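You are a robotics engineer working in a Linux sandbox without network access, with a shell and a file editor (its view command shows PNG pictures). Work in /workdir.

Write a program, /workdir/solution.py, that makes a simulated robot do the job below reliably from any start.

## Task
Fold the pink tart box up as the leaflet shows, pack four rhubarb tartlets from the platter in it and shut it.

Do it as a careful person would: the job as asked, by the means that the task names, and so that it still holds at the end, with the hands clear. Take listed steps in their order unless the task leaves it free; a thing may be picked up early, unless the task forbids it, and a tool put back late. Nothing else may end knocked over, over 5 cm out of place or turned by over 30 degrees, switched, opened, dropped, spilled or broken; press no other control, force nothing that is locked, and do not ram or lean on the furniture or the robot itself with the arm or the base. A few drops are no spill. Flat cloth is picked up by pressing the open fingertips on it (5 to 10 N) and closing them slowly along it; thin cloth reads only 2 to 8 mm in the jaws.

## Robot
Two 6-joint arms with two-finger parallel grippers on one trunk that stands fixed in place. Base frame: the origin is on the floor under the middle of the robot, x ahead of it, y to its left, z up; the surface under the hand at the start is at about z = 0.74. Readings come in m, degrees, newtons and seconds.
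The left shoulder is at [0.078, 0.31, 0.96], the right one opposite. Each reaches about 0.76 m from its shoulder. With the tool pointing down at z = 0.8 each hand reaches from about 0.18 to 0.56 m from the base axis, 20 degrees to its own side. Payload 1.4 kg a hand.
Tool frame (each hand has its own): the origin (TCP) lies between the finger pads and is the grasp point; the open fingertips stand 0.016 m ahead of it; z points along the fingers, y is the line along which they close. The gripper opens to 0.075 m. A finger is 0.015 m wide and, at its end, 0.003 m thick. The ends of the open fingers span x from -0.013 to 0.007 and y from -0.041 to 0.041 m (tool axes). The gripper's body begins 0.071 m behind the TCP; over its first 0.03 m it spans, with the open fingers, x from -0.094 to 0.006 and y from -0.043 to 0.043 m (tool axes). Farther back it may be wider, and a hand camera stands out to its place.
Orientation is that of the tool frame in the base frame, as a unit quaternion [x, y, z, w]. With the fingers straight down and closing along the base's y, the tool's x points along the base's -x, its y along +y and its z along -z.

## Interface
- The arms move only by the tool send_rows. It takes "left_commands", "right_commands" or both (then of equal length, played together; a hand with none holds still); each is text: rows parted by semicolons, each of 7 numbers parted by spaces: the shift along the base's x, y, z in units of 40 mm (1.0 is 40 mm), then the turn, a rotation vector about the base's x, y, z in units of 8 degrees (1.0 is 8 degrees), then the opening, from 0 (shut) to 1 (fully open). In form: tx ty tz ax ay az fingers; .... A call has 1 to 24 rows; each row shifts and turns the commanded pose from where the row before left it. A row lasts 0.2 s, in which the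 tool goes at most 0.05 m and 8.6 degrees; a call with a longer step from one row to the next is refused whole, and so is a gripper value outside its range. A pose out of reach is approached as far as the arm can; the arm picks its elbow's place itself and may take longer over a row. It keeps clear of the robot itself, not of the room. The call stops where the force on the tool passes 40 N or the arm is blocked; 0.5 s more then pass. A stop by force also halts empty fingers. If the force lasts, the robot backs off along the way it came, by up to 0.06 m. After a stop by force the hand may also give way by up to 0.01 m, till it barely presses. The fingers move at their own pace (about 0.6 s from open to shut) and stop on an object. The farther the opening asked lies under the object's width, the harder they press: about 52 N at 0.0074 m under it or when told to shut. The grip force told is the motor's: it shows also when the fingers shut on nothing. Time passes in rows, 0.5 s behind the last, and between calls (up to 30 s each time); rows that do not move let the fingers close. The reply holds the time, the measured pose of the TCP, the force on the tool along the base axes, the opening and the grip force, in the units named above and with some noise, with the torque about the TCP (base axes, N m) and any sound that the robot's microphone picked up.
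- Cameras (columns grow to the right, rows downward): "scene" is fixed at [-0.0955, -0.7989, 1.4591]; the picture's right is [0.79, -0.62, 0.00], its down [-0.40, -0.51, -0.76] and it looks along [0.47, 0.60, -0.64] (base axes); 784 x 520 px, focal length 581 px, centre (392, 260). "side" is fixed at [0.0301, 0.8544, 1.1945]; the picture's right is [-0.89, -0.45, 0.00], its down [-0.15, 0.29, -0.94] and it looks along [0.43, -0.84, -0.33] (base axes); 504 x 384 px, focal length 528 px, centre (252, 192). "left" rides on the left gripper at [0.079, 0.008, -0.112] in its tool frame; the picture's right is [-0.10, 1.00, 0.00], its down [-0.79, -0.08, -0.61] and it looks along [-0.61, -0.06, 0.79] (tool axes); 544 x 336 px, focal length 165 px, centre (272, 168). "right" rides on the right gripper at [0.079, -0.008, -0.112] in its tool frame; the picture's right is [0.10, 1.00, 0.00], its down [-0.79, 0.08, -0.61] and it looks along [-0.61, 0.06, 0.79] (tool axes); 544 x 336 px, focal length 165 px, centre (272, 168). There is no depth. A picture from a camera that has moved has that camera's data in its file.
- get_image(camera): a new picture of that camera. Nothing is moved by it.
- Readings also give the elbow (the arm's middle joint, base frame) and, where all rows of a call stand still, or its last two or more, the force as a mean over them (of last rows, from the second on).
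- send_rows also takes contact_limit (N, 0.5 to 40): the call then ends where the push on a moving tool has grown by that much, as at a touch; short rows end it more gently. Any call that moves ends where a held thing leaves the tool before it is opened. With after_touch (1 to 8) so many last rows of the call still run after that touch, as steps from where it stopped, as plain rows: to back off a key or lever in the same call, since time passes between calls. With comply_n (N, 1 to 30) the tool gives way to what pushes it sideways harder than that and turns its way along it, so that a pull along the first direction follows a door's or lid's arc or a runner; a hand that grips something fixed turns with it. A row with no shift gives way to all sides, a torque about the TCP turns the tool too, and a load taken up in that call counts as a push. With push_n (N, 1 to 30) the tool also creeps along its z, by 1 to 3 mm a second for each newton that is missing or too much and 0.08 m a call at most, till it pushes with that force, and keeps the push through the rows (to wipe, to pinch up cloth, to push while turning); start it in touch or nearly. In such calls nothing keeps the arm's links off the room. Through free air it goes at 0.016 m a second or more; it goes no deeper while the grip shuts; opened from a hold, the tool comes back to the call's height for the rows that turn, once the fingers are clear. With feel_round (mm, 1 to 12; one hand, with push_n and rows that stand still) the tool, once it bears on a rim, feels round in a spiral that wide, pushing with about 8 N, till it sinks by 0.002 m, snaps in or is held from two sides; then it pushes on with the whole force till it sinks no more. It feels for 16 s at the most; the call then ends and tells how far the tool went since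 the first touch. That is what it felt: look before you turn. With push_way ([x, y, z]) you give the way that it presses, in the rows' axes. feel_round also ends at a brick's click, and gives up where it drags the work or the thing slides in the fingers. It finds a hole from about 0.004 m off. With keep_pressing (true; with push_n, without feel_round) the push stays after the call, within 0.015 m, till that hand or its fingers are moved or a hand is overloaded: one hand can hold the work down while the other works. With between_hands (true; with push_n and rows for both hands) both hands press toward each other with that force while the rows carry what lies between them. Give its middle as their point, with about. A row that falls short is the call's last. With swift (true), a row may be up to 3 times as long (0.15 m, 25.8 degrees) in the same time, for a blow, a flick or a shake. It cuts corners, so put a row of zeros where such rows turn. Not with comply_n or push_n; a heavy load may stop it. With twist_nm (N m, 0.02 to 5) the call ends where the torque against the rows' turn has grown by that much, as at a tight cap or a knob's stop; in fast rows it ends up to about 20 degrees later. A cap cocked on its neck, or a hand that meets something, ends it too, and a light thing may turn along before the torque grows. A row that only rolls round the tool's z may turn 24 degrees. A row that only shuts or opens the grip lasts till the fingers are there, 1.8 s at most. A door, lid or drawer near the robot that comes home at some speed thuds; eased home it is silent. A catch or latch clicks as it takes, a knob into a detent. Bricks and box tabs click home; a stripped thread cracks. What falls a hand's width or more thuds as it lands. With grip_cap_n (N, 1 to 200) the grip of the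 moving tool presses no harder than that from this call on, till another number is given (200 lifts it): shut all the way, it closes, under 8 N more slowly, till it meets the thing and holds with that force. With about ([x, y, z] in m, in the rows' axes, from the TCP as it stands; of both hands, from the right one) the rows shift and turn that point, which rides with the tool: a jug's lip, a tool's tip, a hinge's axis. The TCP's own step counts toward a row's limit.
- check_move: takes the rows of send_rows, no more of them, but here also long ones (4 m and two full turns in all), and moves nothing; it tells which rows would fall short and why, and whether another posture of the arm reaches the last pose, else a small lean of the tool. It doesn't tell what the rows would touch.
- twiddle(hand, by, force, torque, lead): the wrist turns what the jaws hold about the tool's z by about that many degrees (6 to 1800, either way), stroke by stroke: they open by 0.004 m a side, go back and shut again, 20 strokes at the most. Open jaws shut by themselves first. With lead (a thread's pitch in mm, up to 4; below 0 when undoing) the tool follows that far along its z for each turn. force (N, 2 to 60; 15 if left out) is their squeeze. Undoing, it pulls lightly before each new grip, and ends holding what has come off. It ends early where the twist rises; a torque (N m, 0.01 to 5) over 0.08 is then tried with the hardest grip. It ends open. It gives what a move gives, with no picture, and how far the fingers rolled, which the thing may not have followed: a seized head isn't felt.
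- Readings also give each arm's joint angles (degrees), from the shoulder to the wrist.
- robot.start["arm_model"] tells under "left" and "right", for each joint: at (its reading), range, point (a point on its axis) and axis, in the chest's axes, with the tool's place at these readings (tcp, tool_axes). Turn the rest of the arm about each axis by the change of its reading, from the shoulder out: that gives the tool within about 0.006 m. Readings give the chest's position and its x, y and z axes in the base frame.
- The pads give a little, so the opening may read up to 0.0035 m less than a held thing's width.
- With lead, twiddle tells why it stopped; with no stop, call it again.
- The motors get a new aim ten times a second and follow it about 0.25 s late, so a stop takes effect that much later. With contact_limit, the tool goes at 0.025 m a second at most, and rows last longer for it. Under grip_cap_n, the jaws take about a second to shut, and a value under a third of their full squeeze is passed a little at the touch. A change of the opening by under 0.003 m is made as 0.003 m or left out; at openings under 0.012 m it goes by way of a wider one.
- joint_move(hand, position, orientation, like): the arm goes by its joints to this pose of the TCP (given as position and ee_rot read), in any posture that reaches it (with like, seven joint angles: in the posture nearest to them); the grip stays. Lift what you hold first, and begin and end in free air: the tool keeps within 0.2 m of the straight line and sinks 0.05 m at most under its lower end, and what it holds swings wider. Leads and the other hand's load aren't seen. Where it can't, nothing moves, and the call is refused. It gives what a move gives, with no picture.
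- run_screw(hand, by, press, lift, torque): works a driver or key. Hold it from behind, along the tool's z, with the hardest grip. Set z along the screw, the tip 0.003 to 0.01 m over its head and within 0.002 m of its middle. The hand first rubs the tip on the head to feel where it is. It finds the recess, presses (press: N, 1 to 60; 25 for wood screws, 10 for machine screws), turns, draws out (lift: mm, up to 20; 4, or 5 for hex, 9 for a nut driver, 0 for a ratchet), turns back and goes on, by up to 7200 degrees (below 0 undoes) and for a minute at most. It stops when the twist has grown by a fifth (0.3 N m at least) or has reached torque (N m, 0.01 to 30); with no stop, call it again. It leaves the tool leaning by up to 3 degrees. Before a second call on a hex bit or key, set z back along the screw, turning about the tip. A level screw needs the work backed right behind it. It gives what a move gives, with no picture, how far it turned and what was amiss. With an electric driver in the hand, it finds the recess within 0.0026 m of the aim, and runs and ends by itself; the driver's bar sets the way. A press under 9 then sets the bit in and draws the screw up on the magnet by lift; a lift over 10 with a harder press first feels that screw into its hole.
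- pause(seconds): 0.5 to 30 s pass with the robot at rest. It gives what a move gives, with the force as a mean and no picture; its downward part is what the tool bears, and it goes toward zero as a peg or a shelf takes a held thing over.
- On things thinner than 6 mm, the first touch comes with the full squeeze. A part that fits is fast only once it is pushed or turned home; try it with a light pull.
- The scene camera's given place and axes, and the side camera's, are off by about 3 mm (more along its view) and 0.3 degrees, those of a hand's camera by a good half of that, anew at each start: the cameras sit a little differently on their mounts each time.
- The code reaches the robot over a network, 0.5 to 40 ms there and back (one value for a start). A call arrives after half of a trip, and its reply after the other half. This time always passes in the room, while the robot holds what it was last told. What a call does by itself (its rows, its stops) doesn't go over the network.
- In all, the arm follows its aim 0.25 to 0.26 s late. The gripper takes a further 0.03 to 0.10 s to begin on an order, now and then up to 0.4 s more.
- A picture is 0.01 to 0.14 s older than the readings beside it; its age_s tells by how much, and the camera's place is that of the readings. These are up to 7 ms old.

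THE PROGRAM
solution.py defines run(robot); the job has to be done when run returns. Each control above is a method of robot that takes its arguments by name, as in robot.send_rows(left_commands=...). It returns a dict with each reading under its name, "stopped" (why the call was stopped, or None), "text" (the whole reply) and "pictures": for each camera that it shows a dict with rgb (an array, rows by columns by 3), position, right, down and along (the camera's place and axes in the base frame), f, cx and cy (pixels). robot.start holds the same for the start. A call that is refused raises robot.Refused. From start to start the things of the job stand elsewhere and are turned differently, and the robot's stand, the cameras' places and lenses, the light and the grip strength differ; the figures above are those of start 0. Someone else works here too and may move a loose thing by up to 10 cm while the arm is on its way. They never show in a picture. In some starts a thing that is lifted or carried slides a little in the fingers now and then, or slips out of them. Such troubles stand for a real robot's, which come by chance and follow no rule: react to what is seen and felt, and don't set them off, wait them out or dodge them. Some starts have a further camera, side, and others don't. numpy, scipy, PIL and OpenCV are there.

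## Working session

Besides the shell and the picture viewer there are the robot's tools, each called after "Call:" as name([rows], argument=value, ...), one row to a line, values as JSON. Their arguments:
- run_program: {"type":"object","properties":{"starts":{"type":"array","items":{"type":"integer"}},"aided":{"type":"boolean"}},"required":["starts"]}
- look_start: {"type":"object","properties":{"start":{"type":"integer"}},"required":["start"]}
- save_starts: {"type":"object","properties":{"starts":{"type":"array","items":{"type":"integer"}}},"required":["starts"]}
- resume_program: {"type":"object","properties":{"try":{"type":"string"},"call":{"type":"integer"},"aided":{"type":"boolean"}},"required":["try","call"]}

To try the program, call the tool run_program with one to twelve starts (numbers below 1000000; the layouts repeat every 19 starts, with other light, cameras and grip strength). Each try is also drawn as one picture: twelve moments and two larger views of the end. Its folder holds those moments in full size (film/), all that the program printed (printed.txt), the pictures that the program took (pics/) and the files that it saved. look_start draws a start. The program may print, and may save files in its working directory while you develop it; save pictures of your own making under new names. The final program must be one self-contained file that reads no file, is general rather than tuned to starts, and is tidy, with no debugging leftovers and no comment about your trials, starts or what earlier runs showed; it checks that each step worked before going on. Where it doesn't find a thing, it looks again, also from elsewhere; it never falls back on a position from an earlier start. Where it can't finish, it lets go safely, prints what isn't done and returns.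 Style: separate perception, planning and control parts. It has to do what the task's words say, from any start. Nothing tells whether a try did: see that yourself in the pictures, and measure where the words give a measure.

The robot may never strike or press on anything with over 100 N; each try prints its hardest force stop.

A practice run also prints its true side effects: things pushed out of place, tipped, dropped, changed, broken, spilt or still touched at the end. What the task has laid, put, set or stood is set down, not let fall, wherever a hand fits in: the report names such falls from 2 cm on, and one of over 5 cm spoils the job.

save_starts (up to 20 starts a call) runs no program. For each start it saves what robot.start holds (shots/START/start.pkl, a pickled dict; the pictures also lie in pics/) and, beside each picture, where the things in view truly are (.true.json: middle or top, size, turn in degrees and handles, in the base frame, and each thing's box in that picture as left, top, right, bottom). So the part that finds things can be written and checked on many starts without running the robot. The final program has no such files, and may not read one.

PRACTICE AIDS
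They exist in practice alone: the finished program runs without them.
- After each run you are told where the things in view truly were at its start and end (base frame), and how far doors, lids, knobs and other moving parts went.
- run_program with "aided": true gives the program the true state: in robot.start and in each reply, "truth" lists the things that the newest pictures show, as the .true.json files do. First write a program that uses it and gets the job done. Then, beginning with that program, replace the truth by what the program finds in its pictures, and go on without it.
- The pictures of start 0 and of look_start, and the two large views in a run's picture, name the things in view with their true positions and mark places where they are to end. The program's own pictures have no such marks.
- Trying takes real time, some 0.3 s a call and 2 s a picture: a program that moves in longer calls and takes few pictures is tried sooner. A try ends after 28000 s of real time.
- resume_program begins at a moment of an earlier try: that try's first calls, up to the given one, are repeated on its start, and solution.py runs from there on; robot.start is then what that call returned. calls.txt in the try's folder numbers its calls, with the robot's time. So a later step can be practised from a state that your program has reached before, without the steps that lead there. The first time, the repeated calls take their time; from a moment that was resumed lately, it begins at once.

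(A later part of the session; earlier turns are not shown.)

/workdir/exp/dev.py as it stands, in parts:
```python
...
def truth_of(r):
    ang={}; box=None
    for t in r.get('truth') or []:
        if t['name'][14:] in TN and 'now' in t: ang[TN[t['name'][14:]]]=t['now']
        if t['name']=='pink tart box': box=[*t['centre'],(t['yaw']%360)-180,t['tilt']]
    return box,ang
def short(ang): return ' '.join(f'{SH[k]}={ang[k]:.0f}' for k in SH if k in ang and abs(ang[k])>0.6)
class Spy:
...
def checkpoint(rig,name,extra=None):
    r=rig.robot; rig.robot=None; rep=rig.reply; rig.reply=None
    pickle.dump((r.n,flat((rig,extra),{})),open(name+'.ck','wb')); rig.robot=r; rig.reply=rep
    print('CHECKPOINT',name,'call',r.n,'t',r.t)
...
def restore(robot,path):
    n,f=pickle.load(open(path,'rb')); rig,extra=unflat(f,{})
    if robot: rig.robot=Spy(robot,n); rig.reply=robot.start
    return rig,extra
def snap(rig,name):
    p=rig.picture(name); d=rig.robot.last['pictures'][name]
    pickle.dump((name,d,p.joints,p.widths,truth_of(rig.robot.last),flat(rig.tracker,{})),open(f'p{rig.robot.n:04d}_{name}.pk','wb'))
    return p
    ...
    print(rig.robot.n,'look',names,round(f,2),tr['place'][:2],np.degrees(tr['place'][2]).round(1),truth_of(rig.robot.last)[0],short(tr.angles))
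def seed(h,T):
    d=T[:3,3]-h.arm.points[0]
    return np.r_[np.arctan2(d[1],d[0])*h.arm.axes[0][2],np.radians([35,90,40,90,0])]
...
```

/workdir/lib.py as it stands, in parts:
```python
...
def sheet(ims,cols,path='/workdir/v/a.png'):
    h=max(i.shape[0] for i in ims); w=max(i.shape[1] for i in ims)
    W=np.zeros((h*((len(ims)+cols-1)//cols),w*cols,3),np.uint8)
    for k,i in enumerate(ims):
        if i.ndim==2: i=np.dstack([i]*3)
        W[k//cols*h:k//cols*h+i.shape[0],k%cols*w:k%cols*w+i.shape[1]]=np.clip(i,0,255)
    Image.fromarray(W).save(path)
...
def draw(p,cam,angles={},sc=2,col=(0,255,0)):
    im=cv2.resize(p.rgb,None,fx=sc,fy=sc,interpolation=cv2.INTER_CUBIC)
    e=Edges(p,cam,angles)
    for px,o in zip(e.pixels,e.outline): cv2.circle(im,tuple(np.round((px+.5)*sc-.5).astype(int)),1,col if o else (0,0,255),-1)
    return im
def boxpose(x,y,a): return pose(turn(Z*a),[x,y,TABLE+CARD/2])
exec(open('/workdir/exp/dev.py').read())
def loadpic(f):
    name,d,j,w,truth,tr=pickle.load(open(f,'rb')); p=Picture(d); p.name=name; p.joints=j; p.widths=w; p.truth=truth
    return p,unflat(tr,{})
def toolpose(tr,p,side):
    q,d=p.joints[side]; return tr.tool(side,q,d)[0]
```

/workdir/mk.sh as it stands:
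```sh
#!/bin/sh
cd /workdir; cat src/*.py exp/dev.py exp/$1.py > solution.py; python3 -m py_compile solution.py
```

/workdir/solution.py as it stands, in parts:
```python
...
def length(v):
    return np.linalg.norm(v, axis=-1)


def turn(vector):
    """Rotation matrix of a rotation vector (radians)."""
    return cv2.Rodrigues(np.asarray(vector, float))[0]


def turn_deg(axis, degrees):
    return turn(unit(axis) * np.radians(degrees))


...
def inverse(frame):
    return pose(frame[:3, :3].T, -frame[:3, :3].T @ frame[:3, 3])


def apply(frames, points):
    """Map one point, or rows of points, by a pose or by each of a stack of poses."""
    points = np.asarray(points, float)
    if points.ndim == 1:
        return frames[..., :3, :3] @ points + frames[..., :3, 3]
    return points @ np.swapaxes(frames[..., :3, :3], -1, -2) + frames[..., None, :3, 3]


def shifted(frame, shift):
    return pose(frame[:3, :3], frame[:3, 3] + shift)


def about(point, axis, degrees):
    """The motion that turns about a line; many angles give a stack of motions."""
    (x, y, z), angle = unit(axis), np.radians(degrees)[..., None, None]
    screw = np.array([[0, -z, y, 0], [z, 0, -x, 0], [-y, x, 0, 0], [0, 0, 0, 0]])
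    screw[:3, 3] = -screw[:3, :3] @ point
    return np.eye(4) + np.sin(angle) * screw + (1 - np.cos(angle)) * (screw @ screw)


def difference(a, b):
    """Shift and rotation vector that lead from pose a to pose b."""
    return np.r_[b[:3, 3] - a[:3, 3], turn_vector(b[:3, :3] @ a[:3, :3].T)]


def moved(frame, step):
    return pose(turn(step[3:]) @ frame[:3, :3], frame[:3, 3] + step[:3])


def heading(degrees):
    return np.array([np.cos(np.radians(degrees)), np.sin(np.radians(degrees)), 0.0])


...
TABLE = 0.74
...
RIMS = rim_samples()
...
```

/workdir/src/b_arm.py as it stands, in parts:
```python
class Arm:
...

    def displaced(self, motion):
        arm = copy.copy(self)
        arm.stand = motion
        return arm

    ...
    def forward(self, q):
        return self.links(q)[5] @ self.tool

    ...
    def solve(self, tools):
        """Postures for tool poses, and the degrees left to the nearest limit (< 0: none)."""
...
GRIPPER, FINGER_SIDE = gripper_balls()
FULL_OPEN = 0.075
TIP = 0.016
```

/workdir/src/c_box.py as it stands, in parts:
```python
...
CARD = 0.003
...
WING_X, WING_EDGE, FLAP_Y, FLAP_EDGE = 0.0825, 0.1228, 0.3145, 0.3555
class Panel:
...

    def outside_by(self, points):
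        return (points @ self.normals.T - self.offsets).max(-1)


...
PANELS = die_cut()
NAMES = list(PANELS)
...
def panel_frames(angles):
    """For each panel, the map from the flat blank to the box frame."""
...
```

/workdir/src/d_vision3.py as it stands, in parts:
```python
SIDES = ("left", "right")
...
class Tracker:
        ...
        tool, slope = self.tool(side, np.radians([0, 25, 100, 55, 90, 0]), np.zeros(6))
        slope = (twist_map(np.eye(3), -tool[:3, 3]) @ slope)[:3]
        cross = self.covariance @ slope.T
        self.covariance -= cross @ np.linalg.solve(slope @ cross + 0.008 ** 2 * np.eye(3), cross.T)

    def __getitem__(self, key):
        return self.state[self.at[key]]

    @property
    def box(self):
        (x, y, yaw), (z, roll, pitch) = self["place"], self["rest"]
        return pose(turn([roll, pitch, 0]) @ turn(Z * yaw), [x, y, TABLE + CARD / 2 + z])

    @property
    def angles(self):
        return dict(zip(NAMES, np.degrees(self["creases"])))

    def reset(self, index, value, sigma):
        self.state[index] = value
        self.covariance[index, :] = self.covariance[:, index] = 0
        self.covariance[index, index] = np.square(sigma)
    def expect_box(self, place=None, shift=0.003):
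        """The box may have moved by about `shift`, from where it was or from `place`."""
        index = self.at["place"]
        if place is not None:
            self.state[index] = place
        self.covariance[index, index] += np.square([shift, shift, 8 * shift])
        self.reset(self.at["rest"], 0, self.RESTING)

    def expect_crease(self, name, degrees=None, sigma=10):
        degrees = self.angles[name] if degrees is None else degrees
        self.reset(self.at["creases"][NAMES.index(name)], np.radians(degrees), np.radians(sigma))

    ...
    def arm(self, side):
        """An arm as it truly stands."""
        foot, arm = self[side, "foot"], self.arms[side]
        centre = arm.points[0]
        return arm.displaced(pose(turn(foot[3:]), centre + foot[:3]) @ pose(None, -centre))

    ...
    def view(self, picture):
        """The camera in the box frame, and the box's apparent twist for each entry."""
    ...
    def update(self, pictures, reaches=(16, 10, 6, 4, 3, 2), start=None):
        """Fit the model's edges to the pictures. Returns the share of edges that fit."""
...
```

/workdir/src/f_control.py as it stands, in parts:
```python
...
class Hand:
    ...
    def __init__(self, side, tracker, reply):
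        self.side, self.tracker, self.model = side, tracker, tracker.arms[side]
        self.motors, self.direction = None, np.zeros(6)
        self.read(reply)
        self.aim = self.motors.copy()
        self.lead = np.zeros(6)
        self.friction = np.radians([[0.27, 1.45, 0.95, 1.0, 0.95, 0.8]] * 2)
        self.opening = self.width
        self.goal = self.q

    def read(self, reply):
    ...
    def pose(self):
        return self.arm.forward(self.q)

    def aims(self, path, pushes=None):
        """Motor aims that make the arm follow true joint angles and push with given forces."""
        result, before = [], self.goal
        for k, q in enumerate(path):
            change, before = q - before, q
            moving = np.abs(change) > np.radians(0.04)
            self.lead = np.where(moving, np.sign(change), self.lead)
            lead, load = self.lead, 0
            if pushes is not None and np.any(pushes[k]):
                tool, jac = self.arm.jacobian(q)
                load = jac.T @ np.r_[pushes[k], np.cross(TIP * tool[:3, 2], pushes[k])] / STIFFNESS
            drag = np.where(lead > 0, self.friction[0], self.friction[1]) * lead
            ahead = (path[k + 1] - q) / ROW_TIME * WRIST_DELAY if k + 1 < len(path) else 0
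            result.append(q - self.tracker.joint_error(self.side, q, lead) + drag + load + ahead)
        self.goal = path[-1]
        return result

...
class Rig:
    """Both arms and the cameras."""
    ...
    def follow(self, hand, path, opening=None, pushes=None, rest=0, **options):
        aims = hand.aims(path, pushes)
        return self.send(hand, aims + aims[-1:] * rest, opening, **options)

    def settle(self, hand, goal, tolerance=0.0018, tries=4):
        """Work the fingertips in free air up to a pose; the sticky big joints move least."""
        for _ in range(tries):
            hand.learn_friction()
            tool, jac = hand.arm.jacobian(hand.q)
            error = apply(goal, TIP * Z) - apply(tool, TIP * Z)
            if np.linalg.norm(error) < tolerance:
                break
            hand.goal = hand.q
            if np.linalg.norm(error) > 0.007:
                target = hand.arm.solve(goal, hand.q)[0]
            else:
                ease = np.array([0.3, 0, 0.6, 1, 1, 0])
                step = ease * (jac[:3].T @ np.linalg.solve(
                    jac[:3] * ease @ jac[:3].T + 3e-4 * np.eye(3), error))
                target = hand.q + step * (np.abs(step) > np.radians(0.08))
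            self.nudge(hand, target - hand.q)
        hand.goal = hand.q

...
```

Call:
run_program(starts=[16], aided=true)

```text
start 16: the program ran to its end; ended at 9 s after 58 calls; force stops 0; side effects: none; picture: runs/018_start16/film.png
truly, at the start (base frame, m): pink tart box middle [0.365, -0.046, 0.741], turned -169.0 degrees; rhubarb tartlet middle [0.386, 0.232, 0.76], turned -79.0 degrees; pink tart box inside top [0.365, -0.047, 0.743], turned -169.0 degrees; rhubarb tartlet middle [0.37, 0.319, 0.76], turned -42.0 degrees; rhubarb tartlet middle [0.294, 0.215, 0.76], turned -5.0 degrees; rhubarb tartlet middle [0.278, 0.302, 0.76], turned 32.0 degrees; pink tart box right front ear middle [0.233, 0.049, 0.741], turned to -0.0 degrees (shut 90.0, open 0.0); pink tart box front wall middle [0.343, 0.069, 0.741], turned to -0.0 degrees (shut 90.0, open 0.0); pink tart box wall top middle [0.338, 0.097, 0.741], turned to -0.0 degrees (shut 90.0, open 0.0); pink tart box inner wall middle [0.333, 0.124, 0.741], turned to 0.0 degrees (shut 90.0, open 0.0); pink tart box right side middle [0.255, -0.066, 0.741], turned to 0.0 degrees (shut 90.0, open 0.0); platter middle [0.332, 0.267, 0.744], turned 101.0 degrees; pink tart box left front ear middle [0.453, 0.09, 0.741], turned to -0.0 degrees (shut 90.0, open 0.0); pink tart box left side middle [0.474, -0.025, 0.741], turned to 0.0 degrees (shut 90.0, open 0.0); pink tart box right back ear middle [0.276, -0.18, 0.741], turned to 0.0 degrees (shut 90.0, open 0.0); pink tart box back wall middle [0.386, -0.161, 0.741], turned to -0.0 degrees (shut 90.0, open 0.0)
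truly, at the end (base frame, m): pink tart box middle [0.365, -0.046, 0.741], turned -169.0 degrees; rhubarb tartlet middle [0.386, 0.232, 0.76], turned -79.0 degrees; pink tart box inside top [0.365, -0.047, 0.743], turned -169.0 degrees; rhubarb tartlet middle [0.37, 0.319, 0.76], turned -42.0 degrees; rhubarb tartlet middle [0.294, 0.215, 0.76], turned -5.0 degrees; rhubarb tartlet middle [0.278, 0.302, 0.76], turned 32.0 degrees; pink tart box back wall middle [0.386, -0.161, 0.741], turned to -0.0 degrees (shut 90.0, open 0.0); pink tart box left side middle [0.474, -0.025, 0.741], turned to 0.0 degrees (shut 90.0, open 0.0); pink tart box left back ear middle [0.496, -0.14, 0.741], turned to 0.0 degrees (shut 90.0, open 0.0); pink tart box right side middle [0.255, -0.066, 0.741], turned to 0.0 degrees (shut 90.0, open 0.0); pink tart box lid flap middle [0.426, -0.375, 0.741], turned to 0.0 degrees (shut 90.0, open 0.0); pink tart box front wall middle [0.343, 0.069, 0.741], turned to -0.0 degrees (shut 90.0, open 0.0); pink tart box right back ear middle [0.276, -0.18, 0.741], turned to 0.0 degrees (shut 90.0, open 0.0); pink tart box left front ear middle [0.453, 0.09, 0.741], turned to -0.0 degrees (shut 90.0, open 0.0); pink tart box wall top middle [0.338, 0.097, 0.741], turned to -0.0 degrees (shut 90.0, open 0.0); pink tart box right lid wing middle [0.307, -0.292, 0.741], turned to 0.0 degrees (shut 90.0, open 0.0)
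truly, parts that move: pink tart box right front ear turns from 90 (shut) to 0 (open) degrees: -0 at the start, -0 to -0 on the way, -0 at the end; pink tart box front wall turns from 90 (shut) to 0 (open) degrees: -0 at the start, -0 to -0 on the way, -0 at the end; pink tart box wall top turns from 90 (shut) to 0 (open) degrees: -0 at the start, -0 to -0 on the way, -0 at the end; pink tart box inner wall turns from 90 (shut) to 0 (open) degrees: 0 at the start, 0 to 0 on the way, 0 at the end; pink tart box right side turns from 90 (shut) to 0 (open) degrees: 0 at the start, 0 to 0 on the way, 0 at the end; pink tart box left front ear turns from 90 (shut) to 0 (open) degrees: -0 at the start, -0 to -0 on the way, -0 at the end; pink tart box left side turns from 90 (shut) to 0 (open) degrees: 0 at the start, 0 to 0 on the way, 0 at the end; pink tart box right back ear turns from 90 (shut) to 0 (open) degrees: 0 at the start, 0 to 0 on the way, 0 at the end
right hand would fall short: row 10, 11 (row 10: the arm would meet the other arm; short by 0.024 m and 0.0 degrees; no clear posture reaches the last pose from here; it does with the tool turned by [0.0, 15.0, 1.0] degrees about the base axes)
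arm -10 30 40 0.0 | right hand would fall short: row 6, 7, 8, 9, 10, 11 (row 6: the arm would meet the other arm; short by 0.023 m and 0.0 degrees; no clear posture reaches the last pose from here)
arm -9 12 24 0.0 | body -24 22 [ 0.08 -0.42  0.88] 0.0 | body 12 25 [ 0.18 -0.29  0.86] 0.0 | arm -24 22 30 0.0 | body 8 22 [ 0.18 -0.41  0.88] 0.0 | arm -21 23 55 0.0 | body 15 31 [ 0.18 -0.44  0.84] 0.0 | arm -14 31 56 0.0 | arm -21 31 43 0.0 | body 15 44 [ 0.18 -0.23  0.84] 0.0 | arm -11 14 23 0.0 | body 19 38 [ 0.18 -0.46  0.85] 0.0 | arm 3 9 44 0.0 | body 20 29 [ 0.19 -0.35  0.84] 0.0 | arm -29 25 18 0.0 | body 17 22 [ 0.19 -0.35  0.83] 0.0 | arm -24 18 57 0.0 | body 14 38 [ 0.18 -0.41  0.86] 0.0 | arm -16 31 56 0.0 | body 16 22 [ 0.19 -0.21  0.84] 0.0 | arm -13 19 23 0.0 | body 16 22 [ 0.18 -0.37  0.92] 0.0 | body 14 44 [ 0.18 -0.27  0.9 ] 0.0 | arm -13 37 41 0.0 | body 16 31 [ 0.18 -0.4   0.87] 0.0 | body -5 22 [ 0.17 -0.42  0.87] 0.0 | arm -14 12 57 0.0 | body 14 51 [ 0.18 -0.37  0.85] 0.0 | arm -29 22 18 0.0 | arm -14 29 36 0.0 | arm -4 14 57 0.0 | arm -28 18 57 0.0 | body 14 29 [ 0.18 -0.38  0.88] 0.0 | arm -18 18 57 0.0 | body 15 12 [ 0.2  -0.4   0.93] 0.0 | arm -35 22 18 0.0 | body 1 21 [ 0.17 -0.45  0.87] 0.0 | arm -23 18 57 0.0 | arm -27 22 18 0.0 | body 11 22 [ 0.19 -0.43  0.85] 0.0 | arm -26 31 31 0.0 | body 6 30 [ 0.16 -0.47  0.88] 0.0 | body 1 22 [ 0.16 -0.42  0.92] 0.0 | arm -16 30 53 0.0 | body 2 22 [ 0.09 -0.48  0.9 ] 0.0 | arm -28 22 18 0.0 | body -5 31 [ 0.16 -0.42  0.88] 0.0 |
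```

```bash
cd /workdir && python3 - <<'E'
s=open('src/b_arm.py').read()
s=s.replace('''    def displaced(self, motion):
        arm = copy.copy(self)
        arm.stand = motion
''','''    def displaced(self, motion, offsets):
        """This arm on a displaced stand, its joints off their readings by `offsets`."""
        arm = copy.copy(self)
        arm.stand = motion
        arm.low, arm.high = self.low + np.maximum(offsets, 0), self.high + np.minimum(offsets, 0)
''')
open('src/b_arm.py','w').write(s)
s=open('src/d_vision3.py').read()
s=s.replace("        return arm.displaced(pose(turn(foot[3:]), centre + foot[:3]) @ pose(None, -centre))","        motion = pose(turn(foot[3:]), centre + foot[:3]) @ pose(None, -centre)\n        return arm.displaced(motion, self[side, \"zero\"])")
open('src/d_vision3.py','w').write(s)
s=open('src/c_box.py').read()
s=s.replace('''    def outside_by(self, points):
''','''        self.depth = ((self.outline - self.pivot) @ self.outward).max()

    def outside_by(self, points):
''').replace('''.sum(1)

        self.depth''','''.sum(1)
        self.depth''')
s=s.rstrip()+'''


def box_distance(points, angles, names=NAMES):
    """Distance of points (box frame) from the card."""
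    frames, result = panel_frames(angles), np.inf
    for name in names:
        local = apply(inverse(frames[name]), points)
        beside = np.maximum(PANELS[name].outside_by(local), 0)
        result = np.minimum(result, np.hypot(beside, local[..., 2]))
    return result - CARD / 2


'''
open('src/c_box.py','w').write(s)
E
cat > src/e_plan.py <<'E'
# =====================================================================================
# Planning
# =====================================================================================

DOWN = np.diag([-1.0, 1.0, -1.0])
PLATE_CENTRE, PLATE_HALF = np.array([0, 0, 0.87]), np.array([0.15, 0.43, 0.03])
FINGER_BALLS = np.count_nonzero(FINGER_SIDE)


class Stuck(Exception):
    """A step cannot be done as things stand."""


def joint_path(arm, start, end, speed=1.0):
    """A smooth line in joint space, one posture a row."""
    frames = arm.forward(np.linspace(start, end, 6))
    steps = np.array([difference(a, b) for a, b in zip(frames, frames[1:])])
    rows = 5 * max(length(steps[:, :3]).max() / 0.04, length(steps[:, 3:]).max() / 0.13) / speed
    pace = np.cumsum([0.5] + [1.0] * int(rows) + [0.5, 0.2])
    return [start + (end - start) * t for t in pace / pace[-1]]


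def line(start, end, step=0.01, degrees=6.0):
    """Tool poses on a straight line, without the first."""
    change = difference(start, end)
    count = 1 + int(max(length(change[:3]) / step, np.degrees(length(change[3:])) / degrees))
    return [moved(start, change * (i + 1) / count) for i in range(count)]


def tool_at(rotation, point, on_tool=(-0.0035, 0, TIP)):
    """The tool pose that puts a point of the tool on a point in space."""
    return pose(rotation, np.asarray(point) - rotation @ np.asarray(on_tool, float))


def backed(tool, distance):
    return shifted(tool, -distance * tool[:3, 2])


def upright_tool(closing):
    """Rotation of a tool that points down and closes along a level direction."""
    return np.array([np.cross(closing, -Z), closing, -Z]).T


def fingertip(rotation, width=0.0, toward=Z):
    """In the tool frame, the lower corner of the end of the finger on one side."""
    return np.array([-0.0035 - 0.0055 * np.clip(10 * rotation[2, 0], -1, 1),
                     np.sign(rotation[:, 1] @ toward) * width / 2, TIP])


def placed(x, y, yaw):
    return pose(turn(Z * yaw), [x, y, TABLE + CARD / 2])


class Stroke:
    """One way to do a step: the poses (box frame) that a hand has to reach."""

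    def __init__(self, side, tools, cost=0.0, width=FULL_OPEN, **details):
        self.side, self.tools, self.cost, self.width = side, np.array(tools), cost, width
        self.__dict__.update(details)


def gap(balls, others):
    """Least distance between two sets of balls; the first may be a stack of sets."""
    (centres, radii), (other_centres, other_radii) = balls, others
    squares = ((centres ** 2).sum(-1)[..., None] + (other_centres ** 2).sum(-1)
               - 2 * centres @ other_centres.T)
    return (np.sqrt(np.abs(squares)) - radii[:, None] - other_radii).min((-1, -2))


class Planner:
    """Chooses strokes, places for the box and free paths. Room below 0 is too little."""

    def __init__(self, tracker, table):
        self.tracker, self.table = tracker, table
        self.random = np.random.default_rng(0)

    def room(self, balls):
        """Spare distance of an arm from the robot's body, the table and what stands on it."""
        centres, radii = balls[0][..., 3:, :], balls[1][3:]
        plate = length(np.maximum(np.abs(centres - PLATE_CENTRE) - PLATE_HALF, 0)) - 0.024
        mast = length(centres[..., :2]) - 0.06
        spare = np.minimum(np.minimum(plate, mast), self.table.distance(centres) - 0.01) - radii
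        low = (centres[..., 2] - radii)[..., :-FINGER_BALLS] - TABLE - CARD
        return np.minimum(spare.min(-1), low.min(-1))

    def rate(self, stroke, boxes, beside=None):
        """How comfortable (up to 1) a stroke is with the box at each of some poses."""
        arm = self.tracker.arm(stroke.side)
        q, margin = arm.solve(boxes[:, None] @ stroke.tools)
        score = np.minimum((margin.min(1) - 2) / 8, 1)
        score[np.abs(np.diff(q, axis=1)).max((1, 2), initial=0) > 2] = -9
        fit = score > 0
        if fit.any():
            balls = arm.balls(q[fit], stroke.width)
            room = self.room(balls)
            if beside is not None:
                room = np.minimum(room, gap(balls, beside) - 0.008)
            score[fit] = np.minimum(score[fit], room.min(1) / 0.015)
        return score

    def ranked(self, strokes, beside=None, box=None):
        """The possible strokes, best first."""
        boxes = (self.tracker.box if box is None else box)[None]
        for stroke in strokes:
            stroke.comfort = self.rate(stroke, boxes, beside)[0]
        return sorted((s for s in strokes if s.comfort > 0), key=lambda s: s.cost - s.comfort)

    def choose(self, strokes, beside=None):
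        for stroke in self.ranked(strokes, beside):
            return stroke
        raise Stuck("no hand reaches")

    def sweep(self, stroke):
        """All balls of an arm along a stroke."""
        arm = self.tracker.arm(stroke.side)
        centres, radii = arm.balls(arm.solve(self.tracker.box @ stroke.tools)[0], stroke.width)
        return centres.reshape(-1, 3), np.tile(radii, len(centres))

    def best_place(self, families):
        """Where (x, y, yaw) the box should lie for one stroke of each family; None: as it is."""
        now = self.tracker["place"]
        steps = np.array([(0, 0, 0)] + list(itertools.product(
            np.arange(-0.14, 0.081, 0.02), np.arange(-0.21, 0.121, 0.03),
            np.radians(np.arange(-40, 41, 8)))))
        frames = panel_frames(self.tracker.angles)
        rim = np.vstack([apply(frames[name], RIMS[name][0][::5]) for name in NAMES])
        ways = np.array([[placed(*(now + t * step)) for t in (0.25, 0.5, 0.75, 1)] for step in steps])
        clear = self.table.distance(apply(ways, rim)).min(-1)
        borne = self.table.support(apply(ways[:, -1], BORNE)).min(-1)
        free = (clear.min(1) >= min(clear[0, 0], 0.015) - 0.003) & (clear[:, -1] > 0.015)
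        free[0] = True
        steps, boxes = steps[free], ways[free, -1]
        score = np.minimum(borne[free], 0) * 15 - length(steps * (1, 1, 0.2))
        score[0] += 0.3
        for strokes in families:
            rates = np.array([self.rate(stroke, boxes) for stroke in strokes])
            costs = np.array([stroke.cost for stroke in strokes])
            score += (rates - costs[:, None] - 3 * (rates <= 0)).max(0)
        return None if score.argmax() == 0 else now + steps[score.argmax()]

    def route(self, side, start, end, width, beside):
        """Postures to go by, on a way that keeps clear of everything."""
        arm, to_box, angles = self.tracker.arm(side), inverse(self.tracker.box), self.tracker.angles

        def room(q):
            centres, radii = balls = arm.balls(q, width)
            card = (box_distance(apply(to_box, centres), angles) - radii).min(-1)
            low = (centres[..., 2] - radii).min(-1) - TABLE
            return np.min([self.room(balls) + 0.015, gap(balls, beside), card, low], 0)

        need = min(0.025, room(start) - 0.003, room(end) - 0.003)
        if room(np.linspace(start, end, 30)).min() >= need:
            return [end]
        for spread in (0.15, 0.3, 0.5, 0.8):
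            offsets = spread * (self.random.normal(size=(40, 1, 6)) * 0.6 + (0, -0.6, -0.3, 0.5, 0, 0))
            vias = np.linspace(start, end, 7)[[1, 5]] + offsets
            vias = np.clip(vias, arm.low + 0.1, arm.high - 0.1)
            legs = [(start, vias[:, 0]), (vias[:, 0], vias[:, 1]), (vias[:, 1], end)]
            q = np.concatenate([np.linspace(a, b, n) for (a, b), n in zip(legs, (8, 20, 8))])
            rooms = room(q)
            good = (rooms.min(0) >= need) & (np.abs(arm.solve(arm.forward(q))[0] - q).max((0, 2)) < 0.05)
            if good.any():
                score = 20 * np.minimum(rooms, 0.04).mean(0) - 0.3 * length(offsets[:, 0])
                return [*vias[np.where(good, score, -np.inf).argmax()], end]
        raise Stuck("no free way for the arm")


BORNE = np.array([(x, y, 0) for x in (-0.08, 0.08) for y in (0.08, -0.26)] + [(0, -FLAP_Y, 0)])


E
cat > src/e_plan2.py <<'E'
def hinge_grips(name):
    """Tool rotations and hinge points from which a panel that lies on the table is worked."""
    panel = PANELS[name]
    for side, flip, lean, along in itertools.product(
            SIDES, (1, -1), (0, 12, -12, 24, -24), (0, 0.03, -0.03)):
        rotation = turn_deg(panel.outward, lean) @ upright_tool(flip * panel.outward)
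        cost = 0.3 * (lean / 24) ** 2 + 3 * abs(along)
        yield side, rotation, panel.pivot + along * panel.axis, cost


def pinch_pose(name, rotation, hinge, tilt, width=FULL_OPEN, inset=None):
    """The inner finger stands just inside the hinge, the outer one beyond the panel's rim."""
    panel = PANELS[name]
    inset = FULL_OPEN - panel.depth - 0.009 if inset is None else inset
    return tool_at(turn_deg(panel.axis, tilt) @ rotation, hinge - inset * panel.outward + 0.001 * Z,
                   fingertip(rotation, width, -panel.outward))


def pinch_strokes(name, tilt):
    strokes = []
    for side, rotation, hinge, cost in hinge_grips(name):
        down = pinch_pose(name, rotation, hinge, -1.7)
        tools = [shifted(down, 0.07 * Z), down, pinch_pose(name, rotation, hinge, tilt, 0.05, 0.003)]
        strokes.append(Stroke(side, tools, cost, rotation=rotation, hinge=hinge))
    return strokes


def overfold_strokes(name, degrees):
    """Grip a panel upright by its faces and turn it on to an angle."""
    panel, strokes = PANELS[name], []
    for side, rotation, hinge, cost in hinge_grips(name):
        grip = tool_at(rotation, hinge + (panel.depth - 0.024) * Z)
        down = pinch_pose(name, rotation, hinge, 0, inset=0.009)
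        tools = [shifted(down, 0.07 * Z), down] + [
            about(hinge, panel.axis, a - 90) @ grip for a in (80, 120, degrees)]
        strokes.append(Stroke(side, tools, cost, 0.02, rotation=rotation, hinge=hinge))
    return strokes


def press_strokes(spots, sides=SIDES, leans=(0, 15, 30, 45), yaws=range(0, 360, 30)):
    """Both open fingertips press on card that lies on the table."""
    strokes = []
    for side, spot, yaw, lean in itertools.product(sides, spots, yaws, leans):
        rotation = upright_tool(heading(yaw)) @ turn_deg(Y, -lean)
        down = tool_at(rotation, (*spot, 0.001), fingertip(rotation))
        strokes.append(Stroke(side, [shifted(down, 0.075 * Z), down], 0.004 * lean))
    return strokes


E
python3 - <<'E'
s=open('/workdir/src/f_control.py').read()
s=s.replace("FULL_OPEN = 0.075\n","")
s=s.replace("target = hand.arm.solve(goal, hand.q)[0]","target = hand.arm.solve(goal)[0]")
s=s.replace('''    def aims(self, path''','''    @property
    def target(self):
        return self.arm.forward(self.goal)

    def aims(self, path''')
s=s.rstrip()+'''

    def glide(self, hand, tools, opening=None, push=None, step=0.01, degrees=6.0, **options):
        """Straight lines through poses, with one opening and push for all or one for each."""
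        tools = np.reshape(tools, (-1, 4, 4))
        openings = np.broadcast_to(hand.opening if opening is None else opening, len(tools))
        pushes = np.broadcast_to(0.0 if push is None else push, (len(tools), 3))
        legs = [line(a, b, step, degrees) for a, b in zip([hand.target, *tools], tools)]
        counts = [len(leg) for leg in legs]
        path, margin = hand.arm.solve(np.concatenate(legs))
        if margin.min() < -12:
            raise Stuck(f"the {hand.side} hand does not reach")
        path = np.clip(path, hand.arm.low, hand.arm.high)
        return self.follow(hand, path, np.repeat(openings, counts), np.repeat(pushes, counts, 0),
                           **options)

    def grip(self, hand, opening, rows=2, **options):
        return self.send(hand, [hand.aim] * rows, opening, **options)

    def other(self, hand):
        return self.hands[SIDES[1 - SIDES.index(hand.side)]]


'''
open('/workdir/src/f_control.py','w').write(s)
E
cat > src/g_job.py <<'E'
class Job:
    """The steps of the job, each checked by sight or touch."""

    def __init__(self, rig, table):
        self.rig, self.tracker, self.table = rig, rig.tracker, table
        self.planner = Planner(self.tracker, table)

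    def travel(self, hand, tool, opening=None):
        other = self.rig.other(hand)
        end, margin = hand.arm.solve(tool)
        if margin < -2:
            raise Stuck(f"the {hand.side} hand does not reach")
        width = max(hand.width, opening or 0)
        stops = self.planner.route(hand.side, hand.goal, end, width,
                                   other.arm.balls(other.q, other.width))
        path = [q for a, b in zip([hand.goal, *stops], stops) for q in joint_path(hand.arm, a, b)]
        if not self.rig.follow(hand, path, opening):
            raise Stuck(f"the {hand.side} arm was stopped")

    def park(self, hand):
        outward = np.sign(hand.model.points[0, 1]) * 25
        spot = hand.model.points[0] + 0.24 * heading(outward) + 0.06 * Z
        if length(hand.pose[:3, 3] - spot) > 0.03:
            self.travel(hand, pose(turn_deg(Z, outward) @ DOWN, spot))

    def begin(self, stroke, opening=FULL_OPEN):
        """Bring a hand to the first pose of its stroke, with the other arm out of the way."""
        hand = self.rig.hands[stroke.side]
        other = self.rig.other(hand)
        balls = other.arm.balls(other.q, other.width)
        if not other.holding and gap(balls, self.planner.sweep(stroke)) < 0.08:
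            self.park(other)
        self.travel(hand, self.tracker.box @ stroke.tools[0], opening)
        return hand

    def press(self, hand, tool, force, exact=True):
        """Set the fingertips down at a pose in the box frame and lean on them."""
        rig = self.rig
        rig.glide(hand, shifted(self.tracker.box @ tool, 0.009 * Z), step=0.015)
        if exact:
            self.look(hand.side)
            rig.settle(hand, shifted(self.tracker.box @ tool, 0.007 * Z))
        tool = self.tracker.box @ tool
        rig.glide(hand, [tool] * 3, push=np.outer([0, 0.5, 1], -force * Z), step=0.003)

    def arrange(self, *families):
        """Slide the box to where the hands can do the coming strokes."""
        place = self.planner.best_place(families)
        if place is None:
            return
        goal = placed(*place)
        strokes = press_strokes([(0, -0.02), (-0.025, -0.02)])
        for stroke in strokes:
            stroke.tools = np.vstack([stroke.tools, inverse(self.tracker.box) @ goal @ stroke.tools])
        stroke = self.planner.choose(strokes)
        hand = self.begin(stroke)
        self.look(hand.side)
        self.press(hand, stroke.tools[1], 6, exact=False)
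        grip = inverse(self.tracker.box) @ hand.pose
        aim = goal @ stroke.tools[1]
        for _ in range(3):
            self.rig.glide(hand, aim, push=-6 * Z, step=0.012, degrees=3)
            error = difference(hand.pose, goal @ grip) * (1, 1, 0, 0, 0, 1)
            self.note('slid', hand, error)
            if length(error * (1, 1, 1, 1, 1, 0.15)) < 0.006:
                break
            aim = moved(aim, error)
        self.carried(hand, grip)
        self.let_off(hand)
        self.look(hand.side)

    def carried(self, hand, grip):
        """The box has gone along with a hand that had the pose `grip` in the box frame."""
        box = hand.pose @ inverse(grip)
        self.tracker.expect_box([*box[:2, 3], np.arctan2(box[1, 0], box[0, 0])], 0.01)

    def let_off(self, hand):
        """Ease a push before lifting, so that the hand does not spring."""
        here = hand.pose
        self.rig.glide(hand, here, push=-3 * Z, rest=1)
        self.rig.glide(hand, [shifted(here, 0.006 * Z), shifted(here, 0.075 * Z)], step=0.02)
        hand.holding = False

    def pinch_up(self, name, tilt=36):
        """Lift a panel off the table: squeeze it from rim to hinge and tilt the hand."""
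        rig, depth = self.rig, PANELS[name].depth
        stroke = self.planner.choose(pinch_strokes(name, tilt))
        hand = self.begin(stroke)
        self.look(hand.side)
        self.press(hand, stroke.tools[1], 20)
        box, inset = self.tracker.box, FULL_OPEN - depth - 0.009
        shares = np.linspace(0, 1, 7)
        insets = np.interp(shares, (0, 0.7), (inset - 0.003, 0.002))
        widths = depth + insets - np.interp(shares, (0, 1), (0.002, 0.005))
        tools = [box @ pinch_pose(name, stroke.rotation, stroke.hinge, *values)
                 for values in zip(-1.7 + shares * (tilt + 1.7), depth + insets, insets)]
        rig.glide(hand, tools[0], widths[0], -20 * Z, rest=1, grip_cap_n=200)
        self.note('pinched', hand)
        rig.glide(hand, tools[1:], widths[1:], -20 * Z, degrees=2.5)
        self.note('tilted', hand)
        rig.glide(hand, box @ pinch_pose(name, stroke.rotation, stroke.hinge, tilt, inset=0.004),
                  FULL_OPEN, -8 * Z, rest=1)
        rig.glide(hand, [shifted(hand.target, 0.03 * Z), box @ stroke.tools[0]], step=0.015, degrees=8)
        self.tracker.expect_crease(name, 18, 8)
        self.look(hand.side)

    def overfold(self, name, degrees):
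        """Shut the jaws on a raised panel, which stands it up, and bend it past upright."""
        rig, panel = self.rig, PANELS[name]
        stroke = self.planner.choose(overfold_strokes(name, degrees))
        hand = self.begin(stroke)
        self.press(hand, stroke.tools[1], 3)
        box = self.tracker.box
        widths = np.linspace(panel.depth, 0, 7)
        rises = np.linspace(0, 0.012, 7)
        tools = [box @ shifted(pinch_pose(name, stroke.rotation, stroke.hinge, 0, w, 0.002), rise * Z)
                 for w, rise in zip(widths, rises)]
        rig.glide(hand, tools, widths, step=0.003, rest=2, grip_cap_n=200)
        self.note('gripped', hand)
        tip = apply(inverse(box) @ hand.pose, (-0.0035, 0, TIP))
        grip = tool_at(stroke.rotation, stroke.hinge + tip[2] * Z)
        def turned(angles):
            return box @ about(stroke.hinge, panel.axis, np.array(angles) - 90.0) @ grip
        rig.glide(hand, turned(np.linspace(90, degrees, 10)), push=-3 * Z, degrees=7, rest=1)
        self.note('over', hand)
        rig.glide(hand, turned(np.linspace(degrees, 82, 9)), degrees=8)
        rig.grip(hand, 0.03)
        rig.glide(hand, shifted(hand.target, 0.06 * Z), step=0.02)
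        self.tracker.expect_crease(name, 80, 8)
        self.look(hand.side)


E
sed -i 's/        self.goal = self.q$/        self.goal = self.q\n        self.holding = False/' src/f_control.py; grep -n holding src/f_control.py
python3 - <<'E'
s=open('/workdir/exp/dev.py').read()
i=s.index('def seed(')
s=s[:i]+'''
class FakeTable:
    def distance(s,p):
        leaf=0.6+0.3*(p[...,2]-TABLE)-p[...,0]
        plat=np.hypot(np.maximum(length(p[...,:2]-(0.332,0.267))-0.12,0),np.maximum(p[...,2]-0.775,0))
        return np.minimum(leaf,plat)
    def support(s,p): return np.minimum(p[...,0]-0.2,p[...,1]+0.62)
def start16(robot):
    rig=Rig(Spy(robot)); tr=rig.tracker
    tr.state,tr.covariance=pickle.load(open('/workdir/cal16.pkl','rb'))
    for h in rig.hands.values(): h.goal=h.q
    return Job(rig,FakeTable())
def _note(job,tag,h,*more):
    rig=job.rig; T=inverse(rig.tracker.box)@h.pose; b,a=truth_of(rig.robot.last)
    print(rig.robot.n,tag,(apply(T,(-.0035,0,TIP))*1e3).round(0),'w',round(h.width*1e3,1),h.force.round(0),'g',rig.reply[h.side+'_grasp_force'],b and (b[0],b[1],b[3],b[4]),short(a),*more)
Job.note=_note
def _look(job,*names):
    rig=job.rig; ps=[]; tr=rig.tracker
    for n in names:
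        ps.append(snap(rig,n))
        for k,v in truth_of(rig.robot.last)[1].items(): tr.expect_crease(k,v,0.5)
    b=truth_of(rig.robot.last)[0]; old=tr['place'].copy()
    tr.expect_box([b[0]-.003,b[1],np.radians(b[3]-.5)] if b else None,0.003); f=tr.update(ps)
    print(rig.robot.n,'look',round(f,2),((tr['place']-old)*(1e3,1e3,57.3)).round(0),end='; ')
Job.look=_look
def ck(job,name):
    job.planner.random=None; checkpoint(job.rig,name,job); job.planner.random=np.random.default_rng(0); print(short(job.tracker.angles))
def back(robot,path):
    rig,job=restore(robot,'/workdir/runs/'+path+'.ck'); job.planner.random=np.random.default_rng(0); return job
'''
open('/workdir/exp/dev.py','w').write(s)
E
cat > exp/e12.py <<'E'
def run(robot):
    job=start16(robot)
    t=time.time()
    job.arrange(*[f(n,a) for n in ('near','far') for f,a in ((pinch_strokes,36),(overfold_strokes,145))]); ck(job,'slid')
    for n in ('near','far'):
        job.pinch_up(n); job.overfold(n,145); ck(job,n)
E
./mk.sh e12; cat > fake.py <<'E'
# dry run of solution.py on an ideal robot, to catch plain errors
import sys,pickle,numpy as np,os,time
os.makedirs('/tmp/fk',exist_ok=True); os.chdir('/tmp/fk')
G={}; exec(compile(open('/workdir/solution.py').read(),'/workdir/solution.py','exec'),G)
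st=pickle.load(open(f'/workdir/shots/{sys.argv[1] if len(sys.argv)>1 else 16}/start.pkl','rb'))
def send(self,hand,aims,opening=None,**o):
    hand.aim=aims[-1]; hand.motors=aims[-1]-np.where(hand.lead>0,*hand.friction)*hand.lead
    if opening is not None: hand.opening=float(np.ravel(opening)[-1]); hand.width=max(hand.opening,.002)
    self.robot.n+=1; self.robot.t+=.2*len(aims)+.5
    return True
G['Rig'].send=send; G['Job'].look=lambda *a,**k:True
class Rb:
    start=st; Refused=Exception
    def get_image(s,camera): return {'pictures':st['pictures']}
    def pause(s,seconds): return st
t=time.time(); G['run'](Rb()); print('cpu',round(time.time()-t,1))
E
python3 fake.py
```

```text
22:        self.holding = False
CHECKPOINT slid call 0 t 0

5 pinched [-115.   19.  -48.] w 61.0 [ 0. -1.  0.] g 0.0 None 
6 tilted [-75.  -0. -56.] w 47.5 [ 0. -1.  0.] g 0.0 None 
12 gripped [-84.  -4.  16.] w 2.0 [ 0. -1.  0.] g 0.0 None 
13 over [-70.   5.  -5.] w 2.0 [ 0. -1.  0.] g 0.0 None 
CHECKPOINT near call 16 t 34.39999999999999
N=80
20 pinched [ 72.  34. -68.] w 61.0 [ 0. -1.  0.] g 0.0 None 
21 tilted [ 37.  61. -72.] w 47.5 [ 0. -1.  0.] g 0.0 None 
27 gripped [84. -6. 15.] w 2.0 [ 0. -1.  0.] g 0.0 None 
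28 over [67.  7. -8.] w 2.0 [ 0. -1.  0.] g 0.0 None 
CHECKPOINT far call 31 t 63.69999999999999
N=80 F=80
cpu 2.3
```

Call:
run_program(starts=[16], aided=true)

```text
start 16: the program crashed; ended at 32 s after 20 calls; force stops 0; side effects: pie box is still touched; picture: runs/019_start16/film.png
truly, at the start (base frame, m): pink tart box middle [0.365, -0.046, 0.741], turned -169.0 degrees; rhubarb tartlet middle [0.386, 0.232, 0.76], turned -79.0 degrees; pink tart box inside top [0.365, -0.047, 0.743], turned -169.0 degrees; rhubarb tartlet middle [0.37, 0.319, 0.76], turned -42.0 degrees; rhubarb tartlet middle [0.294, 0.215, 0.76], turned -5.0 degrees; rhubarb tartlet middle [0.278, 0.302, 0.76], turned 32.0 degrees; pink tart box right front ear middle [0.233, 0.049, 0.741], turned to -0.0 degrees (shut 90.0, open 0.0); pink tart box front wall middle [0.343, 0.069, 0.741], turned to -0.0 degrees (shut 90.0, open 0.0); pink tart box wall top middle [0.338, 0.097, 0.741], turned to -0.0 degrees (shut 90.0, open 0.0); pink tart box inner wall middle [0.333, 0.124, 0.741], turned to 0.0 degrees (shut 90.0, open 0.0); pink tart box right side middle [0.255, -0.066, 0.741], turned to 0.0 degrees (shut 90.0, open 0.0); platter middle [0.332, 0.267, 0.744], turned 101.0 degrees; pink tart box left front ear middle [0.453, 0.09, 0.741], turned to -0.0 degrees (shut 90.0, open 0.0); pink tart box left side middle [0.474, -0.025, 0.741], turned to 0.0 degrees (shut 90.0, open 0.0); pink tart box right back ear middle [0.276, -0.18, 0.741], turned to 0.0 degrees (shut 90.0, open 0.0); pink tart box back wall middle [0.386, -0.161, 0.741], turned to -0.0 degrees (shut 90.0, open 0.0)
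truly, at the end (base frame, m): pink tart box middle [0.366, -0.046, 0.741], turned -170.0 degrees; rhubarb tartlet middle [0.386, 0.232, 0.76], turned -79.0 degrees; pink tart box inside top [0.366, -0.048, 0.743], turned -170.0 degrees; rhubarb tartlet middle [0.37, 0.319, 0.76], turned -42.0 degrees; rhubarb tartlet middle [0.294, 0.215, 0.76], turned -5.0 degrees; rhubarb tartlet middle [0.278, 0.302, 0.76], turned 32.0 degrees; pink tart box right side middle [0.256, -0.067, 0.742], turned to 0.0 degrees (shut 90.0, open 0.0); pink tart box right front ear middle [0.235, 0.049, 0.742], turned to 0.0 degrees (shut 90.0, open 0.0); pink tart box right back ear middle [0.278, -0.181, 0.742], turned to 0.1 degrees (shut 90.0, open 0.0); pink tart box front wall middle [0.345, 0.069, 0.742], turned to 0.1 degrees (shut 90.0, open 0.0); pink tart box back wall middle [0.387, -0.161, 0.742], turned to 0.0 degrees (shut 90.0, open 0.0); pink tart box wall top middle [0.34, 0.096, 0.742], turned to -0.0 degrees (shut 90.0, open 0.0); pink tart box inner wall middle [0.334, 0.124, 0.742], turned to -0.0 degrees (shut 90.0, open 0.0); pink tart box left side middle [0.476, -0.026, 0.742], turned to 0.0 degrees (shut 90.0, open 0.0); pink tart box right lid wing middle [0.308, -0.292, 0.742], turned to 0.0 degrees (shut 90.0, open 0.0); pink tart box left front ear middle [0.454, 0.09, 0.742], turned to 0.0 degrees (shut 90.0, open 0.0)
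truly, parts that move: pink tart box right front ear turns from 90 (shut) to 0 (open) degrees: -0 at the start, -0 to -0 on the way, 0 at the end; pink tart box front wall turns from 90 (shut) to 0 (open) degrees: -0 at the start, -0 to 0.1 on the way, 0.1 at the end; pink tart box wall top turns from 90 (shut) to 0 (open) degrees: -0 at the start, -0 to -0 on the way, -0 at the end; pink tart box inner wall turns from 90 (shut) to 0 (open) degrees: 0 at the start, 0 to 0 on the way, -0 at the end; pink tart box right side turns from 90 (shut) to 0 (open) degrees: 0 at the start, 0 to 0.2 on the way, 0 at the end; pink tart box left front ear turns from 90 (shut) to 0 (open) degrees: -0 at the start, -0 to -0 on the way, 0 at the end; pink tart box left side turns from 90 (shut) to 0 (open) degrees: 0 at the start, 0 to 0 on the way, 0 at the end; pink tart box right back ear turns from 90 (shut) to 0 (open) degrees: 0 at the start, 0 to 0.1 on the way, 0.1 at the end
CHECKPOINT slid call 0 t 0

3 look 0.45 [ 0. -0. -0.]; 5 look 0.52 [-1. -1.  0.]; 11 pinched [-109.    2.   -4.] w 63.2 [-4.  1. 21.] g 14.4 (0.362, -0.046, 11.0, 0) 
12 tilted [-101.   -0.   10.] w 47.0 [-2.  2. 20.] g 0.2 (0.366, -0.046, 10.0, 0) 
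15 look 0.45 [ 2.  1. -0.]; 18 look 0.54 [ 0. -0. -1.]; Traceback (most recent call last):
  File "<frozen runpy>", line 203, in _run_module_as_main
  File "<frozen runpy>", line 88, in _run_code
  File "solution.py", line 1214, in run
    job.pinch_up(n); job.overfold(n,145); ck(job,n)
                     ~~~~~~~~~~~~^^^^^^^
  File "solution.py", line 1104, in overfold
    rig.glide(hand, tools, widths, step=0.003, rest=2, grip_cap_n=200)
    ~~~~~~~~~^^^^^^^^^^^^^^^^^^^^^^^^^^^^^^^^^^^^^^^^^^^^^^^^^^^^^^^^^
  File "solution.py", line 977, in glide
    return self.follow(hand, path, np.repeat(openings, counts), np.repeat(pushes, counts, 0),
           ~~~~~~~~~~~^^^^^^^^^^^^^^^^^^^^^^^^^^^^^^^^^^^^^^^^^^^^^^^^^^^^^^^^^^^^^^^^^^^^^^^
                       **options)
                       ^^^^^^^^^^
  File "solution.py", line 939, in follow
    return self.send(hand, aims + aims[-1:] * rest, opening, **options)
           ~~~~~~~~~^^^^^^^^^^^^^^^^^^^^^^^^^^^^^^^^^^^^^^^^^^^^^^^^^^^
  File "solution.py", line 919, in send
    openings = np.broadcast_to(hand.opening if opening is None else opening, len(aims))
    return _broadcast_to(array, shape, subok=subok, readonly=True)
    it = np.nditer(
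        (array,), flags=['multi_index', 'refs_ok', 'zerosize_ok'] + extras,
        op_flags=['readonly'], itershape=shape, order='C')
ValueError: operands could not be broadcast together with remapped shapes [original->remapped]: (14,)  and requested shape (16,)
```

```bash
cd /workdir && ls runs/019_start16/*.pk; cat > t13.py <<'E'
from lib import *
job=back(None,'019_start16/slid')
for s in job.planner.ranked(pinch_strokes('near',36))[:3]: print(s.side,s.rotation.round(2).tolist(),s.hinge,s.comfort,s.cost)
p,tr=loadpic(sorted(glob.glob('runs/019_start16/*.pk'))[1])
print(inverse(tr.box)@toolpose(tr,p,p.name))
ims=[]
for f in sorted(glob.glob('runs/019_start16/*.pk'))[1::2]:
    p,tr=loadpic(f); ims.append(draw(p,tr.view(p)[0],tr.angles,sc=1.5)[::-1,::-1])
sheet(ims,2)
E
python3 t13.py; sed -n 6,13p runs/019_start16/calls.txt | cut -c1-400
```

```text
runs/019_start16/p0003_left.pk
runs/019_start16/p0005_left.pk
runs/019_start16/p0015_left.pk
runs/019_start16/p0018_left.pk
left [[0.0, 1.0, 0.0], [1.0, 0.0, 0.0], [0.0, 0.0, -1.0]] [-0.0865  0.      0.    ] 1.0 0.0
left [[0.0, 1.0, 0.0], [0.98, 0.0, -0.21], [-0.21, 0.0, -0.98]] [-0.0865  0.      0.    ] 1.0 0.075
left [[0.0, 1.0, 0.0], [0.98, 0.0, -0.21], [-0.21, 0.0, -0.98]] [-0.0865 -0.03    0.    ] 1.0 0.16499999999999998
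[[-0.0128  0.9999  0.0086 -0.1147]
 [ 0.9998  0.0126  0.0142  0.0085]
 [ 0.0141  0.0088 -0.9999  0.0248]
 [ 0.      0.      0.      1.    ]]
6 12.6 s send_rows
7 13.6 s send_rows
8 14.5 s send_rows
9 15.4 s send_rows
10 16.8 s send_rows
11 17.7 s send_rows
12 21.9 s send_rows
13 23.0 s send_rows
```

View /workdir/v/a.png

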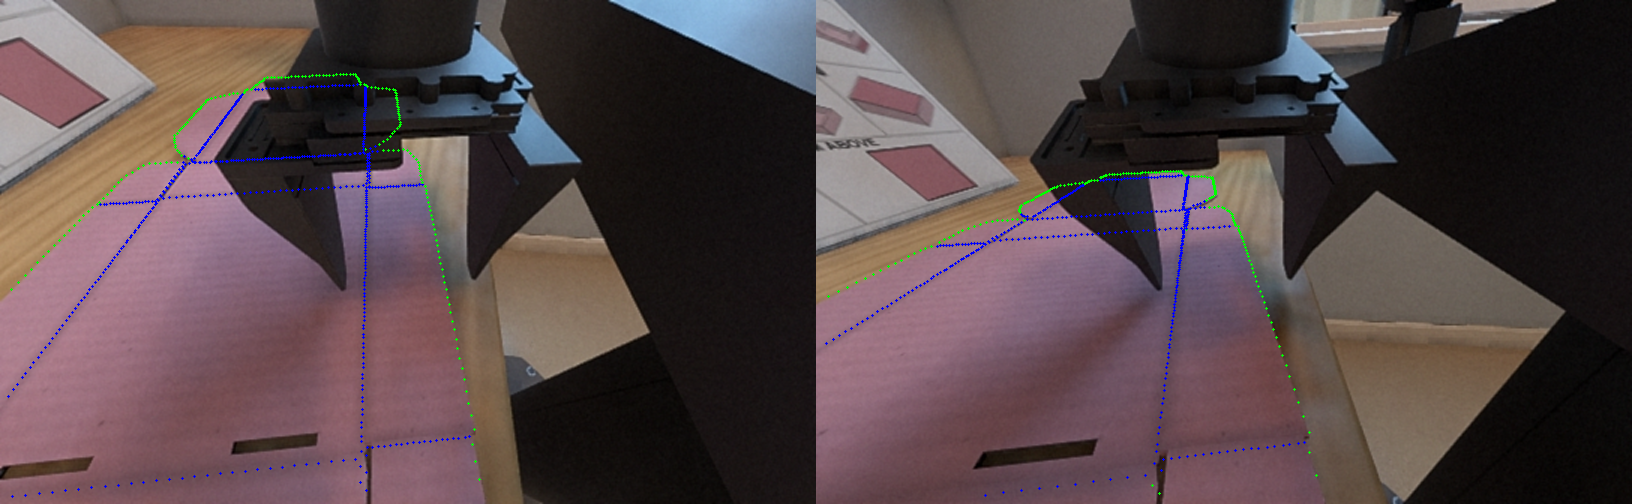

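```bash
cd /workdir && python3 - <<'E'
s=open('src/f_control.py').read()
s=s.replace('''        return self.send(hand, aims + aims[-1:] * rest, opening, **options)''','''        openings = list(np.broadcast_to(hand.opening if opening is None else opening, len(aims)))
        return self.send(hand, aims + aims[-1:] * rest, openings + openings[-1:] * rest, **options)''')
open('src/f_control.py','w').write(s)
s=open('src/g_job.py').read()
i=s.index("        box, inset = self.tracker.box, FULL_OPEN"); j=s.index("        rig.glide(hand, box @ pinch_pose(name, stroke.rotation, stroke.hinge, tilt, inset")
s=s[:i]+'''        box = self.tracker.box
        tilts = np.linspace(-1.7, tilt, 13)
        widths = depth + 0.002 - 0.0032 * np.searchsorted((7, 20), tilts)
        tools = [box @ pinch_pose(name, stroke.rotation, stroke.hinge, t, depth + 0.004, 0.004)
                 for t in tilts]
        rig.glide(hand, tools[0], widths[0], -20 * Z, rest=1, grip_cap_n=200)
        self.note('pinched', hand)
        for k in range(1,13,2):
          rig.glide(hand, tools[k:k+2], widths[k:k+2], -20 * Z, degrees=3.5)
          self.note('tilted', hand)
'''+s[j:]
open('src/g_job.py','w').write(s)
s=open('exp/dev.py').read()
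s=s.replace("(apply(T,(-.0035,0,TIP))*1e3).round(0),'w'","(apply(T,(-.0035,0,TIP))*1e3).round(0),'t',round(np.degrees(np.arcsin(T[2,1])),1),'w'")
open('exp/dev.py','w').write(s)
E
./mk.sh e12
```

```text
(no output)
```

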